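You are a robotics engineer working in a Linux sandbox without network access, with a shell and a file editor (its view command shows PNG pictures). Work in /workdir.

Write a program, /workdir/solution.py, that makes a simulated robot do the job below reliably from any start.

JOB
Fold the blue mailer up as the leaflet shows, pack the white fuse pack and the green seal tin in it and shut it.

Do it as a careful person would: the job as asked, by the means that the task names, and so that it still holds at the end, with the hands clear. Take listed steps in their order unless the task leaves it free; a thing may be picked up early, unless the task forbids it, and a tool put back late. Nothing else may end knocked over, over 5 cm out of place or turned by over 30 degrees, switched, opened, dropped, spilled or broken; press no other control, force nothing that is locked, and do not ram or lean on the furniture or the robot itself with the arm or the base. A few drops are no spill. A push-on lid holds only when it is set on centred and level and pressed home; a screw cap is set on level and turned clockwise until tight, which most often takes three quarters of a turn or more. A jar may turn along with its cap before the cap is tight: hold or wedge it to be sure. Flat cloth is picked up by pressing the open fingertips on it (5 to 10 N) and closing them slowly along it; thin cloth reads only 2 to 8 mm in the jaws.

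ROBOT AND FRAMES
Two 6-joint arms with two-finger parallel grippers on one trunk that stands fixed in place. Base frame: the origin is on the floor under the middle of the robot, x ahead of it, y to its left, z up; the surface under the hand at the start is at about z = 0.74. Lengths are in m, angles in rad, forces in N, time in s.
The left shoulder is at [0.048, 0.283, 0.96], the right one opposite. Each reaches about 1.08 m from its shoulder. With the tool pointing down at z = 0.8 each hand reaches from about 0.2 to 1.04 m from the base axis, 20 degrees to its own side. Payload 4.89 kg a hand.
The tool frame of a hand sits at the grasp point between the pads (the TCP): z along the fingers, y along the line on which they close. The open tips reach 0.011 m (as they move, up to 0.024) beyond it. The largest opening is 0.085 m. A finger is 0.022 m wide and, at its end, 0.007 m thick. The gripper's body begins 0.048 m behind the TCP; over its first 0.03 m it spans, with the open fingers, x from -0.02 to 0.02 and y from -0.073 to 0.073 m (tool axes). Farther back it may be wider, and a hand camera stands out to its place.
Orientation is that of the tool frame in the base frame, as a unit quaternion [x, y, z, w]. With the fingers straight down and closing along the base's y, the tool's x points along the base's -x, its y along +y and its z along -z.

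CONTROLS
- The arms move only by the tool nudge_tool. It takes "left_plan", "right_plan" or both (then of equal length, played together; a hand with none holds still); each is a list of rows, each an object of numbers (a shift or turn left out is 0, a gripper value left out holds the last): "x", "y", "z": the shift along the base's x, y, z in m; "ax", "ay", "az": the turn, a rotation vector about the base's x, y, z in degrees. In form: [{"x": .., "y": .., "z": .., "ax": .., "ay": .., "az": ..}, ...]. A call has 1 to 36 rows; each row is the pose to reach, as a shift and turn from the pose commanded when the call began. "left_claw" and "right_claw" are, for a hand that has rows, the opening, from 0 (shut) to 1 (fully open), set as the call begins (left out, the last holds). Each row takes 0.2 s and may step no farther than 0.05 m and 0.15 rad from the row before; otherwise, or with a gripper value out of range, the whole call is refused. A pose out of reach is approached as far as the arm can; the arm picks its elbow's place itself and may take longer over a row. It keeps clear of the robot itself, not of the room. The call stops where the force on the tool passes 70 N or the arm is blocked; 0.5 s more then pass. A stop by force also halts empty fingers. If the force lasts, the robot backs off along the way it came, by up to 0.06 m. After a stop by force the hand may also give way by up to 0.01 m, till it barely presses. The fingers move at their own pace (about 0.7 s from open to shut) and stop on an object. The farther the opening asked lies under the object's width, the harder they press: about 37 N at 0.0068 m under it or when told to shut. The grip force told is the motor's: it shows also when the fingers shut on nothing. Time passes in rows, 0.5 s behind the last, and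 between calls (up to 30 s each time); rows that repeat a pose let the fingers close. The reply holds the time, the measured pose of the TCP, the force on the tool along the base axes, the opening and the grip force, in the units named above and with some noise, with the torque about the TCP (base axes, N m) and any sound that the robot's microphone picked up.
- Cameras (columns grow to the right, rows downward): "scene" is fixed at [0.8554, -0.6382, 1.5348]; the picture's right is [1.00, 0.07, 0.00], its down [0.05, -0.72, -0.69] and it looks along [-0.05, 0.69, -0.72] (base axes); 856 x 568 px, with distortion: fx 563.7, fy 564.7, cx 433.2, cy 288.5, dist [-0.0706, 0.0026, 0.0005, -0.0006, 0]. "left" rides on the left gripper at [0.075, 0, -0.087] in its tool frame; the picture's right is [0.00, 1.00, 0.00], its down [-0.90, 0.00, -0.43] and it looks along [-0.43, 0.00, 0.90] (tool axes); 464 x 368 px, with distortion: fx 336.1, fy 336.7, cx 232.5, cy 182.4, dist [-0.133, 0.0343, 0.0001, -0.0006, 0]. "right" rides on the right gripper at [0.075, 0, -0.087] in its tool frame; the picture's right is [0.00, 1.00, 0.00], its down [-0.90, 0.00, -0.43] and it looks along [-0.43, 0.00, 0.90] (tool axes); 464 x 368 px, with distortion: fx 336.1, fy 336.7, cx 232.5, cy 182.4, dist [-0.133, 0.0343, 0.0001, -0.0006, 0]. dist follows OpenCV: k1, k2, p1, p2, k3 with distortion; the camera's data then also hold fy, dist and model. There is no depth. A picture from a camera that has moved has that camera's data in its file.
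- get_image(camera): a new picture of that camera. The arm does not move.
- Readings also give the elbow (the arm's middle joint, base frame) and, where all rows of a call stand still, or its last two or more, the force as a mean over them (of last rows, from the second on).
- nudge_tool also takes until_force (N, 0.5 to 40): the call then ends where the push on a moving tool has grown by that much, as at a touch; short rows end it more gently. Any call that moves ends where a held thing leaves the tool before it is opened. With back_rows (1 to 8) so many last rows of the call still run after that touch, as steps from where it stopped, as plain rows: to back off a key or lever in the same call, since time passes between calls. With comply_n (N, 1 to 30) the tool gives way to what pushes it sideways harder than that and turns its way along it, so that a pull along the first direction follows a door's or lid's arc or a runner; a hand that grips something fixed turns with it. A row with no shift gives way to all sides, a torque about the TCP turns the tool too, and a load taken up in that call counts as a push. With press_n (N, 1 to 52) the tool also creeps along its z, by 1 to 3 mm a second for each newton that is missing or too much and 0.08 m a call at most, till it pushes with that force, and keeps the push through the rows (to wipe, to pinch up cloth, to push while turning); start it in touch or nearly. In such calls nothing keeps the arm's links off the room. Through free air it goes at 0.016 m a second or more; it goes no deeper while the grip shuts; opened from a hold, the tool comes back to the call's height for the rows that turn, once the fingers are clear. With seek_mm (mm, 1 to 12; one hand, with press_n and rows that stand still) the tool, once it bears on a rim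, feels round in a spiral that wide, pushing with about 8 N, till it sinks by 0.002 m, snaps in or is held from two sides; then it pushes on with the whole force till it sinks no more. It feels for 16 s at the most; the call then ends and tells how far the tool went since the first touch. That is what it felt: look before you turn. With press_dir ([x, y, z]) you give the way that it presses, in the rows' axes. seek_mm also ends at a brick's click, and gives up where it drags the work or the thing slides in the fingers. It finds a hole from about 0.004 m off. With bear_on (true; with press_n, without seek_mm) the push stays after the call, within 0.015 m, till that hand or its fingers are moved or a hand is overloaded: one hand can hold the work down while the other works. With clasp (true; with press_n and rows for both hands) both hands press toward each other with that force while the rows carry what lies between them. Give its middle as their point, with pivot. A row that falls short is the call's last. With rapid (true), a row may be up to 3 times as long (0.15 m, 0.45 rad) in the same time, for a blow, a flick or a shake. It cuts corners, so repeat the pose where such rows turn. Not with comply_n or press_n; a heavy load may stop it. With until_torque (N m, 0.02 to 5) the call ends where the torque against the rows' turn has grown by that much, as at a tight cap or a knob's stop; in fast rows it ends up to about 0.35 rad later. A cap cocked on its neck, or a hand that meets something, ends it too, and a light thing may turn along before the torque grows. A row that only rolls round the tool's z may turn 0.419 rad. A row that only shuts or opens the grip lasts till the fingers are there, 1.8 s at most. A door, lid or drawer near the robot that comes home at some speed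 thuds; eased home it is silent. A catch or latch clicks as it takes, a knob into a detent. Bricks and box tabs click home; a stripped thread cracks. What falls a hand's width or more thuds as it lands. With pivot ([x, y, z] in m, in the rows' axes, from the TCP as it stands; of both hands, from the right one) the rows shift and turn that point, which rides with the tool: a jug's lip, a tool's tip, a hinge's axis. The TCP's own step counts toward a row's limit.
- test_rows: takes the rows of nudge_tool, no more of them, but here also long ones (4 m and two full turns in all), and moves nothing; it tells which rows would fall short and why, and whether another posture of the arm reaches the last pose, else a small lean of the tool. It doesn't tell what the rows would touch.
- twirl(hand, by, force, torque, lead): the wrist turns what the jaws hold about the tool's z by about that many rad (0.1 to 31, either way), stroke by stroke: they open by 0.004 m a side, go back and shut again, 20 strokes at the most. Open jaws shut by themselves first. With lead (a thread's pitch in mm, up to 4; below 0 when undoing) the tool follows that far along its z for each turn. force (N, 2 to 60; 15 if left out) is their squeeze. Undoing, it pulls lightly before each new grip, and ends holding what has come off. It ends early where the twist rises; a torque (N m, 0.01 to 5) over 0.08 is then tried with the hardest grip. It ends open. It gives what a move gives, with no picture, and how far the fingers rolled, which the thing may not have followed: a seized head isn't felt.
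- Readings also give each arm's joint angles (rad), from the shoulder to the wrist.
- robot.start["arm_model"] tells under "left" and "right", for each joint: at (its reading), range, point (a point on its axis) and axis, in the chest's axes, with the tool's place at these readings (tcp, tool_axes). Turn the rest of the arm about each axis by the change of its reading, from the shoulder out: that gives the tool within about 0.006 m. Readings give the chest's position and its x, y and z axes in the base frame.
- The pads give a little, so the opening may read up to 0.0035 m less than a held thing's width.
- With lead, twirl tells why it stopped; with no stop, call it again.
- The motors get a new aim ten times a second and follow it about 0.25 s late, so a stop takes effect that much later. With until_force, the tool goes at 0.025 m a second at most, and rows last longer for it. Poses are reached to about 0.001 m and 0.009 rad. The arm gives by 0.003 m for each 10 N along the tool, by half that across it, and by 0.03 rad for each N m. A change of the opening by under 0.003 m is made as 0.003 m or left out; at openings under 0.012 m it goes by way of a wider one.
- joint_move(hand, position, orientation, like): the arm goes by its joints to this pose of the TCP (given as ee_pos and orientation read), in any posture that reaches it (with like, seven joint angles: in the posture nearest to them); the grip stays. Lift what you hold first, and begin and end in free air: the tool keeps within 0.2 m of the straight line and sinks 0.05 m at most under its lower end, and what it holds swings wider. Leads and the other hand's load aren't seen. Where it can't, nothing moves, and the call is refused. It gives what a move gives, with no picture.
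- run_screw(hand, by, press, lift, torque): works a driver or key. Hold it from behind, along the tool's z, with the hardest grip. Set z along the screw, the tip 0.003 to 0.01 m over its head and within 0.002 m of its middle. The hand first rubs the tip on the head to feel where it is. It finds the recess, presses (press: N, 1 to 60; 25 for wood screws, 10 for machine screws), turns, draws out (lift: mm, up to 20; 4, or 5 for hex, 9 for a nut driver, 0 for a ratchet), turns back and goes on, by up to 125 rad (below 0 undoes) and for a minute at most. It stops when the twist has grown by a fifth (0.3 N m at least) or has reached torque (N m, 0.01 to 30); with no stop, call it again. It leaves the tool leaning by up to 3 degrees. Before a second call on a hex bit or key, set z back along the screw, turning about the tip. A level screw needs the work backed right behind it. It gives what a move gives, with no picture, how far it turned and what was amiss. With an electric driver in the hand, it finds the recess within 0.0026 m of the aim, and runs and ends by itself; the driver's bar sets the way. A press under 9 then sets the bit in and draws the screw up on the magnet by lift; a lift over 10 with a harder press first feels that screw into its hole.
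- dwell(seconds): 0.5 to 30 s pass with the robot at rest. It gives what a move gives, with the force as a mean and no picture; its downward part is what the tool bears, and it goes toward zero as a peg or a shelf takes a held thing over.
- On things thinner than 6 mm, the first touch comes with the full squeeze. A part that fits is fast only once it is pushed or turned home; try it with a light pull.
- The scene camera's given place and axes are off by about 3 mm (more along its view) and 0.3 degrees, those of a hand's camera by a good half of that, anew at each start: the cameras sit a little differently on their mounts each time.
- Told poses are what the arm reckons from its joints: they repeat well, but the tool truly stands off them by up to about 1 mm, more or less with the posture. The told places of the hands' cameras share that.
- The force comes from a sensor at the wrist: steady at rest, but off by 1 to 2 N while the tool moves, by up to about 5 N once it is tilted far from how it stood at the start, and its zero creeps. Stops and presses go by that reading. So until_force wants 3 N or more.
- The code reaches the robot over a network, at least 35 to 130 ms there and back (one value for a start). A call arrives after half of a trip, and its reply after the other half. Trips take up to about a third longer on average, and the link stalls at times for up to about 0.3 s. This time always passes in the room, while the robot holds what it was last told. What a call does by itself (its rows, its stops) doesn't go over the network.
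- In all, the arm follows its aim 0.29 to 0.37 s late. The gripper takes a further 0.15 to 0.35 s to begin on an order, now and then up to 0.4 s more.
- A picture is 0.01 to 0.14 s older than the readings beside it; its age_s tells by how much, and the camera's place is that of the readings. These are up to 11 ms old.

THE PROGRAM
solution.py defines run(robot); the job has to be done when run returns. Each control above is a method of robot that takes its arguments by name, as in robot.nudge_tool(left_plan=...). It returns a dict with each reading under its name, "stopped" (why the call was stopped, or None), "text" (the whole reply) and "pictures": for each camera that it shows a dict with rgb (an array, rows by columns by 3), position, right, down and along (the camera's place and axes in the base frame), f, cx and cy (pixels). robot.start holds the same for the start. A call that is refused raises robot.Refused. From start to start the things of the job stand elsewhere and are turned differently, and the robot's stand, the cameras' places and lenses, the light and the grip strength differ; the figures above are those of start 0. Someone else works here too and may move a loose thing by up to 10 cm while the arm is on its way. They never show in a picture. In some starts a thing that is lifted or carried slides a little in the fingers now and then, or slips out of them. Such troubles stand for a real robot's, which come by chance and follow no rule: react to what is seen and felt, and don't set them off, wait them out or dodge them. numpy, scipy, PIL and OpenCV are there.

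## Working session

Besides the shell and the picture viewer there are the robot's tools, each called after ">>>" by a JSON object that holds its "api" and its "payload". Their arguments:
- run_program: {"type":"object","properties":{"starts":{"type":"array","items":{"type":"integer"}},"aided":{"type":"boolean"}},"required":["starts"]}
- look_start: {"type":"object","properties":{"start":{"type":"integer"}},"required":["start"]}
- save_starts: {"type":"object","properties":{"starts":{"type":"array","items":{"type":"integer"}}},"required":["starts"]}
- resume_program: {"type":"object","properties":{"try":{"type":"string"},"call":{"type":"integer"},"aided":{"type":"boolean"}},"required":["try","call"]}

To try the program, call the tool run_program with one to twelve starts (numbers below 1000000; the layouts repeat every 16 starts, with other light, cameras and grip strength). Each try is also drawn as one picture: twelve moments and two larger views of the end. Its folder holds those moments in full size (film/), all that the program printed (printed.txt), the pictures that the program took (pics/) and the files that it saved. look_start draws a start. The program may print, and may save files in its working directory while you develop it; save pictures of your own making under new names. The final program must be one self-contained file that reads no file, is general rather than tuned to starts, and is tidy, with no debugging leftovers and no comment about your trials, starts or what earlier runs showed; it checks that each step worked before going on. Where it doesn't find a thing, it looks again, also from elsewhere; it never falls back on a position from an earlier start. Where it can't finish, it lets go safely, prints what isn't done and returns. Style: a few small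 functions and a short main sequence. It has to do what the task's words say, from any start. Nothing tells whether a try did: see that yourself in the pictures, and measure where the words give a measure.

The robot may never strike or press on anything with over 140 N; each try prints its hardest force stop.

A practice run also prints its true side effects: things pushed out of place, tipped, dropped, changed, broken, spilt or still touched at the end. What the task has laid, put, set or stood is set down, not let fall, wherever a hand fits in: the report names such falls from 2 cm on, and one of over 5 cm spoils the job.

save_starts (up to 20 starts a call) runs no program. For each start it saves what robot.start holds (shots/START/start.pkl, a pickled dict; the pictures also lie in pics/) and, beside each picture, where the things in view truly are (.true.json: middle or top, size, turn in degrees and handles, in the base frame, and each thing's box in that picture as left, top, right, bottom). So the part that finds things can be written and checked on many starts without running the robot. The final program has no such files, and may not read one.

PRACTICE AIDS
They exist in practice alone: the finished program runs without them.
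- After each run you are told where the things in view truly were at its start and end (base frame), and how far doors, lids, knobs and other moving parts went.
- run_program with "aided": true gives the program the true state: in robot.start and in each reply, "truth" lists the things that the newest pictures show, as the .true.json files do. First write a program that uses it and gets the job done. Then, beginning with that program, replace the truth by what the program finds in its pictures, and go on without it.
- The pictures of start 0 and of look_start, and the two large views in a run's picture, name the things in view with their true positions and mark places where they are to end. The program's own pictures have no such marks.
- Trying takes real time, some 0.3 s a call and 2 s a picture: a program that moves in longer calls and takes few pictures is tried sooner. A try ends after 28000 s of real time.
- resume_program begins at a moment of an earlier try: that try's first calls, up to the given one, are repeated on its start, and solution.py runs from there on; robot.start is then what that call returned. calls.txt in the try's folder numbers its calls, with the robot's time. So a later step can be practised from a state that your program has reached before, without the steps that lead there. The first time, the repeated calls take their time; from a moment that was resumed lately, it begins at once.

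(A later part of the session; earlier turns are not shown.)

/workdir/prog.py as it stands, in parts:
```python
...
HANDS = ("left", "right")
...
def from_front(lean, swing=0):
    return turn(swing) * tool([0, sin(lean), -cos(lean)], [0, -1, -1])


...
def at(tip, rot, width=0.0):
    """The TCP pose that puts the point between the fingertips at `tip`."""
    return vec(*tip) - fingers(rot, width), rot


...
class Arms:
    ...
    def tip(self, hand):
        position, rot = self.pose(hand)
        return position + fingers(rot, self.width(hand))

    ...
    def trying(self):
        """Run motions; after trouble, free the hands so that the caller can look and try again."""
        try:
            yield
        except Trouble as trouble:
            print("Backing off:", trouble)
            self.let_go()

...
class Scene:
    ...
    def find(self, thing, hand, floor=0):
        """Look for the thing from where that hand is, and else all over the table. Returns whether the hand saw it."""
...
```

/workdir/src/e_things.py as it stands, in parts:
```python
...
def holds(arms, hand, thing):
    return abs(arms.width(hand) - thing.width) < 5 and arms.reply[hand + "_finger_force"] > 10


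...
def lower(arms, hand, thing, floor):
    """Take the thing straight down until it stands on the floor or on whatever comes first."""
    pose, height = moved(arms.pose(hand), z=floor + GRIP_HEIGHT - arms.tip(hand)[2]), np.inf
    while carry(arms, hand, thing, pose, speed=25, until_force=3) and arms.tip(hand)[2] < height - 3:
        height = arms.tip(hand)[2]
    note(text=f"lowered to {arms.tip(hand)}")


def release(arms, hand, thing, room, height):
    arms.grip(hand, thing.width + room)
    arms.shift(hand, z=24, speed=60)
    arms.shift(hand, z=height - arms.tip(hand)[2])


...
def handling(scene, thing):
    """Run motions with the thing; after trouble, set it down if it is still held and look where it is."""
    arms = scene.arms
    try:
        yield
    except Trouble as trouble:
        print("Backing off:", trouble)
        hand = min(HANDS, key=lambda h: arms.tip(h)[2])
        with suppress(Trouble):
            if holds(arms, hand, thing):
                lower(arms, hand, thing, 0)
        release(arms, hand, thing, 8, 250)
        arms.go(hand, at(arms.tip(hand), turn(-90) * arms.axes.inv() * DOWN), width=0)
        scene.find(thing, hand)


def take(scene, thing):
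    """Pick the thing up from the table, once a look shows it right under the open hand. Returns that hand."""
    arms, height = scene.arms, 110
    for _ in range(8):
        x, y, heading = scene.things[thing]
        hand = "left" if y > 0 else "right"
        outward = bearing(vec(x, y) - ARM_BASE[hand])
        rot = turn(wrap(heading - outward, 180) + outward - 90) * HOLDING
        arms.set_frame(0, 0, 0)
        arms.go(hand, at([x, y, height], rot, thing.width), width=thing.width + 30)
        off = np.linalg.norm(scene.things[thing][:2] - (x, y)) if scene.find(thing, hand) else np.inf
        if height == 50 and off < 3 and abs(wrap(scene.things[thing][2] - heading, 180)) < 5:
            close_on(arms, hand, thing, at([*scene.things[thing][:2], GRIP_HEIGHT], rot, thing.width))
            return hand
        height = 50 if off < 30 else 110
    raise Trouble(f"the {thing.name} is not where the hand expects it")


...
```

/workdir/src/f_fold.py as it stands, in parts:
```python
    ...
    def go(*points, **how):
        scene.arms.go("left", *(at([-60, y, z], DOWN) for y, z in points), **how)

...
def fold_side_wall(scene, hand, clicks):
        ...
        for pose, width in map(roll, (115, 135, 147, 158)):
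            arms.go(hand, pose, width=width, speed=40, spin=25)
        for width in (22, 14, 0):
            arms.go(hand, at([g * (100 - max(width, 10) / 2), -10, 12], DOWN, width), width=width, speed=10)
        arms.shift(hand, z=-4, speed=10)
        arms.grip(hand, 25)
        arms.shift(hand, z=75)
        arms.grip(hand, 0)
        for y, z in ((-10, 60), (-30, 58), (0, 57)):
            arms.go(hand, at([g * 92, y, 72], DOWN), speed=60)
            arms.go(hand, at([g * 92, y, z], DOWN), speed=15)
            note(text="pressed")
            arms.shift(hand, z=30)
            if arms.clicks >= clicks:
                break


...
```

```bash
cd /workdir && cat src/g_lid.py src/h_main.py build.py devtail.py
```

```text
# ---------------------------------------------------------------- shutting the lid

LID_HINGE = vec(0, 60.5, 64.5)
LID_LENGTH = 114.7


def about(pose, point, angle):
    """The pose turned forward round a crease that runs along x through `point`."""
    spin = turn(angle, (1, 0, 0))
    return point + spin.apply(pose[0] - point), spin * pose[1]


def with_lid(pose, angle=-2):
    """A pose given from the upright lid's hinge, when the lid leans forward by `angle`."""
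    return about(moved(pose, *LID_HINGE), LID_HINGE, angle)


def astride(hand, x, up, lean):
    """The jaws round the upright lid from above, their tips `up` from its hinge."""
    return at([x, 0, up], tool([-SIDE[hand] * sin(lean), 0, -cos(lean)], [SIDE[hand], 0, 0]), 3)


@contextmanager
def edge_held(arms, hand, pose, depth):
    """That hand grips the card's upper edge, so deep, meanwhile."""
    above = at([SIDE[hand] * 120, -20, 290], DOWN)
    arms.go(hand, above, backed(pose, depth + 20), width=40)
    if arms.go(hand, backed(pose, depth - 15), speed=25, until_force=8):
        raise Trouble("a finger came down on the card's edge")
    arms.go(hand, pose, speed=80)
    arms.grip(hand, 0)
    yield
    arms.grip(hand, 30)
    arms.go(hand, backed(arms.pose(hand), depth + 20), speed=100)
    arms.go(hand, above)


@contextmanager
def box_held(arms):
    """The left fingertips bear on the outer edge of the left side wall meanwhile."""
    pose = at([-101.5, 0, 65.5], tool([sin(20), 0, -cos(20)], [-1, 0, 0]), 60)
    arms.go("left", backed(pose, 90), backed(pose, 25), width=60)
    arms.press({"left": pose}, 24)
    yield
    arms.shift("left", x=-3, z=14, speed=20)
    arms.shift("left", x=-30, z=80)


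def fold_wing(scene, hand):
    """The other hand keeps the lid upright while a finger leads the wing round."""
    arms, g, holder = scene.arms, SIDE[hand], OTHER[hand]

    def push(angle):
        out, behind = round_flap(angle)
        return with_lid(at([g * (87 + out), behind, 60], from_side(hand, 52, g * np.interp(angle, (0, 150), (10, -25)))))

    arms.go(hand, at([g * 230, 20, 170], from_side(hand, 52)))
    with edge_held(arms, holder, with_lid(astride(holder, g * 25, LID_LENGTH - 8, 10)), 63):
        sweep_flap(arms, hand, push, 151, (-30, 25))
        arms.go(hand, at([g * 190, 0, 160], from_side(hand, 52)), speed=100)


def fold_tuck(scene):
    """Bend the tuck flap, though not so far that it loses the spring that keeps the lid shut, and crease the lid."""
    def bent(tuck, lid):
        return with_lid(about(astride("right", 25, LID_LENGTH + 24, 15), vec(0, 0, LID_LENGTH), tuck), lid)

    arms = scene.arms
    with box_held(arms), edge_held(arms, "right", bent(scene.mailer["tuck flap"], scene.mailer["lid"]), 35):
        arms.go("right", *(bent(a, -2 - a / 16) for a in range(10, 101, 10)), spin=25)
        arms.wait(3)
        arms.go("right", bent(75, -5), *(bent(50 - 0.3 * a, a) for a in range(2, 53, 10)), spin=25, speed=60)
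        arms.go("right", bent(42, 42), bent(48, 33), bent(52, 27), spin=25, speed=60)


def straddle(lid, tuck, back, front):
    """Pose and opening with one fingertip on the lid and one on the tuck flap, so far from their crease."""
    on_lid, on_tuck = vec(0, 1.5, LID_LENGTH - back), vec(0, 0, LID_LENGTH) + turn(tuck, (1, 0, 0)).apply([0, 1.5, front])
    tips = [with_lid((point, DOWN), lid)[0] for point in (on_lid, on_tuck)]
    span = tips[0] - tips[1]
    width = np.linalg.norm(span)
    return at(np.mean(tips, 0), tool([0, span[2], -span[1]], [1, 0, 0]), width), width


def shut_lid(scene):
    """One finger brings the lid down while the other bends the tuck flap in behind the front wall."""
    arms, lid = scene.arms, scene.mailer["lid"]

    def down(angle, lean=0):
        tip = with_lid((vec(0, 1.5, LID_LENGTH - 17), DOWN), angle)[0]
        return at(tip - width / 2 * vec(0, cos(lean), sin(lean)), tool([0, sin(lean), -cos(lean)], [1, 0, 0]), width)

    with box_held(arms):
        first = np.clip(lid + 4, 28, 54)
        pose, width = straddle(first, 62, 12, 46)
        behind = 12 + 1.8 * (first - lid)
        arms.go("right", at([120, -20, 290], DOWN), moved(pose, y=behind, z=55), moved(pose, y=behind, z=30), width=width)
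        if arms.go("right", moved(pose, y=behind), speed=25, until_force=10):
            raise Trouble("a finger came down on the lid")
        for angle, *rest in ((28, 62, 12, 46), (38, 70, 15, 44), (48, 82, 21, 42), (52, 98, 28, 39), (54, 116, 32, 36)):
            pose, width = straddle(max(angle, first), *rest)
            arms.go("right", pose, width=width, speed=30, spin=20)
            note(text=f"key {angle}")
        arms.go("right", *(straddle(angle, 116, 32, 36)[0] for angle in (58, 62, 66, 69)), speed=25)
        note(text="69")
        arms.go("right", down(71, 20), down(74), *map(down, (80, 86, 90, 93)), speed=25)
        note(text="shut")
        arms.wait(10)
        arms.shift("right", z=12, speed=20)
        arms.shift("right", x=30, z=100)
# ---------------------------------------------------------------- the job

def fold(scene, motion, least, also=(), clicks=0):
    """Repeat the motion until the panels stand at their `least` angles or more and so many tabs have clicked.

    `also` names further panels that the motion bends.
    """
    for _ in range(3):
        with scene.arms.trying():
            motion(scene)
        scene.locate(dict.fromkeys(least, 88) | dict(also))
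        short = [name for name, angle in least.items() if scene.mailer[name] < angle]
        if not short and scene.arms.clicks >= clicks:
            return
    raise Stuck(f"the {' and the '.join(short) or 'tabs'} did not stay in place")


def lay_out(scene):
    scene.first_look()
    park(scene, PACK)
    park(scene, TIN)
    scene.locate()


def raise_walls(scene):
    fold(scene, fold_back_wall, {"back wall": 80})
    fold(scene, fold_front_wall, {"front wall": 80}, {"back wall": 87, "left front ear": -15, "right front ear": -15})


def turn_ears_in(scene):
    for side in ("right", "left"):
        fold(scene, partial(fold_ears, hand=side), {side + " front ear": 78, side + " back ear": 78}, {"front wall": 83, "back wall": 82})
    fold(scene, right_walls, {"front wall": 84, "back wall": 84})


def lock_side_walls(scene):
    for side in HANDS:
        clicks = scene.arms.clicks + 2
        least = {side + " outer wall": 80, side + " wall top": 45, side + " inner wall": 55}
        fold(scene, partial(fold_side_wall, hand=side, clicks=clicks), least, clicks=clicks)
    push_in(scene)


def pack_things(scene):
    stow(scene, PACK)
    slide_pack(scene)
    stow(scene, TIN)


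def fold_flaps(scene):
    for side in ("right", "left"):
        fold(scene, partial(fold_wing, hand=side), {side + " lid wing": 75}, {"lid": -2})
    fold(scene, fold_tuck, {"tuck flap": 30}, {"lid": 24, "tuck flap": 53})


def shut(scene):
    fold(scene, shut_lid, {"lid": 87}, {"tuck flap": 88})


STEPS = (("clear the table round the blank", lay_out), ("raise the front and back walls", raise_walls),
         ("turn the ears in", turn_ears_in), ("lock the side walls", lock_side_walls),
         ("pack the fuse pack and the seal tin", pack_things), ("fold the wings and the tuck flap", fold_flaps),
         ("shut the lid", shut))


def run(robot):
    scene = Scene(Arms(robot))
    for done, (_, step) in enumerate(STEPS):
        note(scene=scene, step=done)
        try:
            step(scene)
        except (Trouble, Stuck) as reason:
            scene.arms.let_go()
            print(f"Stopped: {reason}. Not done:", "; ".join(what for what, _ in STEPS[done:]))
            return
    print("The mailer is folded, packed and shut.")
import glob,re,sys
dev=len(sys.argv)>1 and sys.argv[1]=='dev'
text='\n\n'.join(open(f).read() for f in sorted(glob.glob('/workdir/src/*.py')))
if dev:
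    open('/workdir/prog.py','w').write(text+'\n\n'+open('/workdir/devtail.py').read())
    open('/workdir/solution.py','w').write(open('/workdir/prog.py').read()+(open(sys.argv[2]).read() if len(sys.argv)>2 else ''))
elif len(sys.argv)>1: open('/workdir/prog.py','w').write(text+'\n\nnote=lambda *a,**k:0\n')
else: open('/workdir/solution.py','w').write(re.sub(r'(?m)^ *note\(.*\n','',text))
# ================================================================ DEV ONLY
import pickle as _pk
np.set_printoptions(precision=1, suppress=True, linewidth=200)
_SH = {'front wall': 'F', 'back wall': 'B', 'lid': 'lid', 'tuck flap': 'tuck'}
for _s in HANDS:
    for _a, _b in (('front ear', 'fe'), ('back ear', 'be'), ('outer wall', 'o'), ('wall top', 't'), ('inner wall', 'i'), ('lid wing', 'w')):
        _SH[_s + ' ' + _a] = _s[0].upper() + _b
class _G: n = 0; T = {}; seen = {}; arms = None; last = {}; quiet = False
def _log(*a):
    with open('log.txt', 'a') as f: print(_G.n, *a, file=f)
def _dump(name, o):
    with open(name, 'ab') as f: _pk.dump(o, f)
def note(text=None, stop=None, reply=None, scene=None, state=None, agreement=None, expected=(), edges=None, thing=None, step=None):
    F = lambda r: ' '.join(f"{h[0]}{np.round(r[h + '_contact_force']).astype(int)}w{1000 * r[h + '_grip_width']:.0f}" for h in HANDS)
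    if reply is not None:
        _G.last = reply
        if stop and 'as much as' not in stop: _log('   STOP', stop[:110], F(reply), [v for k, v in reply.items() if 'out of reach' in k])
        if reply.get('heard'): _log('   HEARD', reply['heard'])
    if text: _log('  ', text, F(_G.last))
    if state is not None:
        m = _G.seen.get('blue mailer'); t = vec(m['centre'][0] * 1000, m['centre'][1] * 1000, m['yaw']) if m else None
        ta = {n[12:]: v['now'] for n, v in _G.seen.items() if 'now' in v}; p = vec(*(state[k] for k in POSE))
        _log('LOC', p, 'err', wrap(p - t) if m else None, f'ag {agreement:.2f}', ' '.join(f"{_SH[k]}={state[k]:.0f}" + (f"({ta[k]:.0f})" if k in ta else '') for k in expected),
             '' if edges is None else f'edges {vec(*edges)} mounts {scene.mounts.ravel()}', f"tilt {m['tilt']}" if m and m['tilt'] > 2 else '', f"t={_G.last.get('clock')}")
        _G.seen = {}
        _dump('states.pk', (_G.n, scene.mounts, scene.edge, state, {k.name: v for k, v in scene.things.items()}, scene.arms.clicks))
    if thing is not None:
        t = next((v for k, v in _G.T.items() if k.endswith(thing.name)), None); p = scene.things[thing]
        _log('   saw', thing.name, p, 'err', None if not t else (p[:2] - 1000 * vec(*t['centre'][:2]), round(t['centre'][2] * 1000 - 740), t['tilt']))
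    if step is not None:
        _log('STEP', step, STEPS[step][0])
        _dump('states.pk', (_G.n, scene.mounts, scene.edge, scene.mailer, {k.name: v for k, v in scene.things.items()}, scene.arms.clicks))
def _hook(robot):
    def wrapped(name, f):
        def g(**k):
            _G.n += 1; o = f(**k)
            if name == 'get_image':
                tr = o.get('truth', []); tr = {t['name']: t for t in (tr if isinstance(tr, list) else tr['things'])}
                _G.T.update(tr); _G.seen.update(tr); c = k['camera']
                if c in o['pictures']: _dump('data.pk', dict(n=_G.n, cam=c, pic=o['pictures'][c], truth=tr, known=dict(_G.T), width=1000 * _G.last.get(c + '_grip_width', .085)))
            else: _G.last = o
            return o
        return g
    for name in ('nudge_tool', 'dwell', 'get_image'): setattr(robot, name, wrapped(name, getattr(robot, name)))
_print = print
def print(*a, **k):
    _print(*a, **k)
    if 'file' not in k: _log('PRINT', *a)
def _resume(robot, run_dir, call):
    """Scene as it was at that call of that try."""
    _hook(robot); _G.n = call; robot.start = robot.dwell(seconds=0.5); scene = Scene(Arms(robot))
    with open(f'/workdir/runs/{run_dir}/states.pk', 'rb') as f:
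        while f.peek(1):
            s = _pk.load(f)
            if s[0] <= call: _, scene.mounts, scene.edge, scene.mailer, th, scene.arms.clicks = s
    scene.things = {t: th[t.name] for t in (PACK, TIN) if t.name in th}; scene.use_mailer_frame()
    return scene
_run = run
def run(robot):
    _hook(robot); _run(robot)
```

```bash
cd /workdir && python3 - <<'E'
import re
p='src/f_fold.py'; s=open(p).read()
s=s.replace("for y, z in ((-10, 60), (-30, 58), (0, 57)):","for y, z in ((-10, 58.5), (-30, 57), (0, 56)):")
open(p,'w').write(s)
p='src/e_things.py'; s=open(p).read()
old=s[s.index("        hand = min(HANDS, key=lambda h: arms.tip(h)[2])"):s.index("def take(scene")]
new='''        hand = min(HANDS, key=lambda h: (not holds(arms, h, thing), arms.tip(h)[2]))
        with suppress(Trouble):
            if holds(arms, hand, thing):
                lower(arms, hand, thing, 0)
        with arms.trying():
            release(arms, hand, thing, 8, 250)
            arms.go(hand, at(arms.tip(hand), arms.axes.inv() * from_front(0, -90)), width=0)
        scene.find(thing, hand)


'''
s=s.replace(old,new)
open(p,'w').write(s)
E
python3 build.py dev && time python3 smoke.py 2>&1 | tail -15
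```

```text
311        {'low r': 24} {}
322 LOC [704.8   1.5 -88. ] err None ag 1.00 tuck=52 lid=24   t=529.4100000013049
322        {} {}
322 STEP 6 shut the lid
329    key 28 l[-2  0 24]w60 r[0 0 0]w54
330    key 38 l[-2  0 24]w60 r[-1  0  2]w53
331    key 48 l[-2  0 24]w60 r[-3 -1  3]w52
332    key 52 l[-2  0 24]w60 r[-3  0  3]w47
333    key 54 l[-2  0 24]w60 r[-5 -1  3]w39
334    69 l[-2  0 24]w60 r[-5 -1  2]w39
335    shut l[ 0  1 24]w60 r[-1  0  2]w39
343 LOC [705.    1.5 -87.8] err None ag 1.00 lid=96 tuck=83   t=569.2100000003637
343        {} {}
343 PRINT The mailer is folded, packed and shut.
The mailer is folded, packed and shut.
real	1m0.565s
user	1m0.462s
sys	0m0.097s
```

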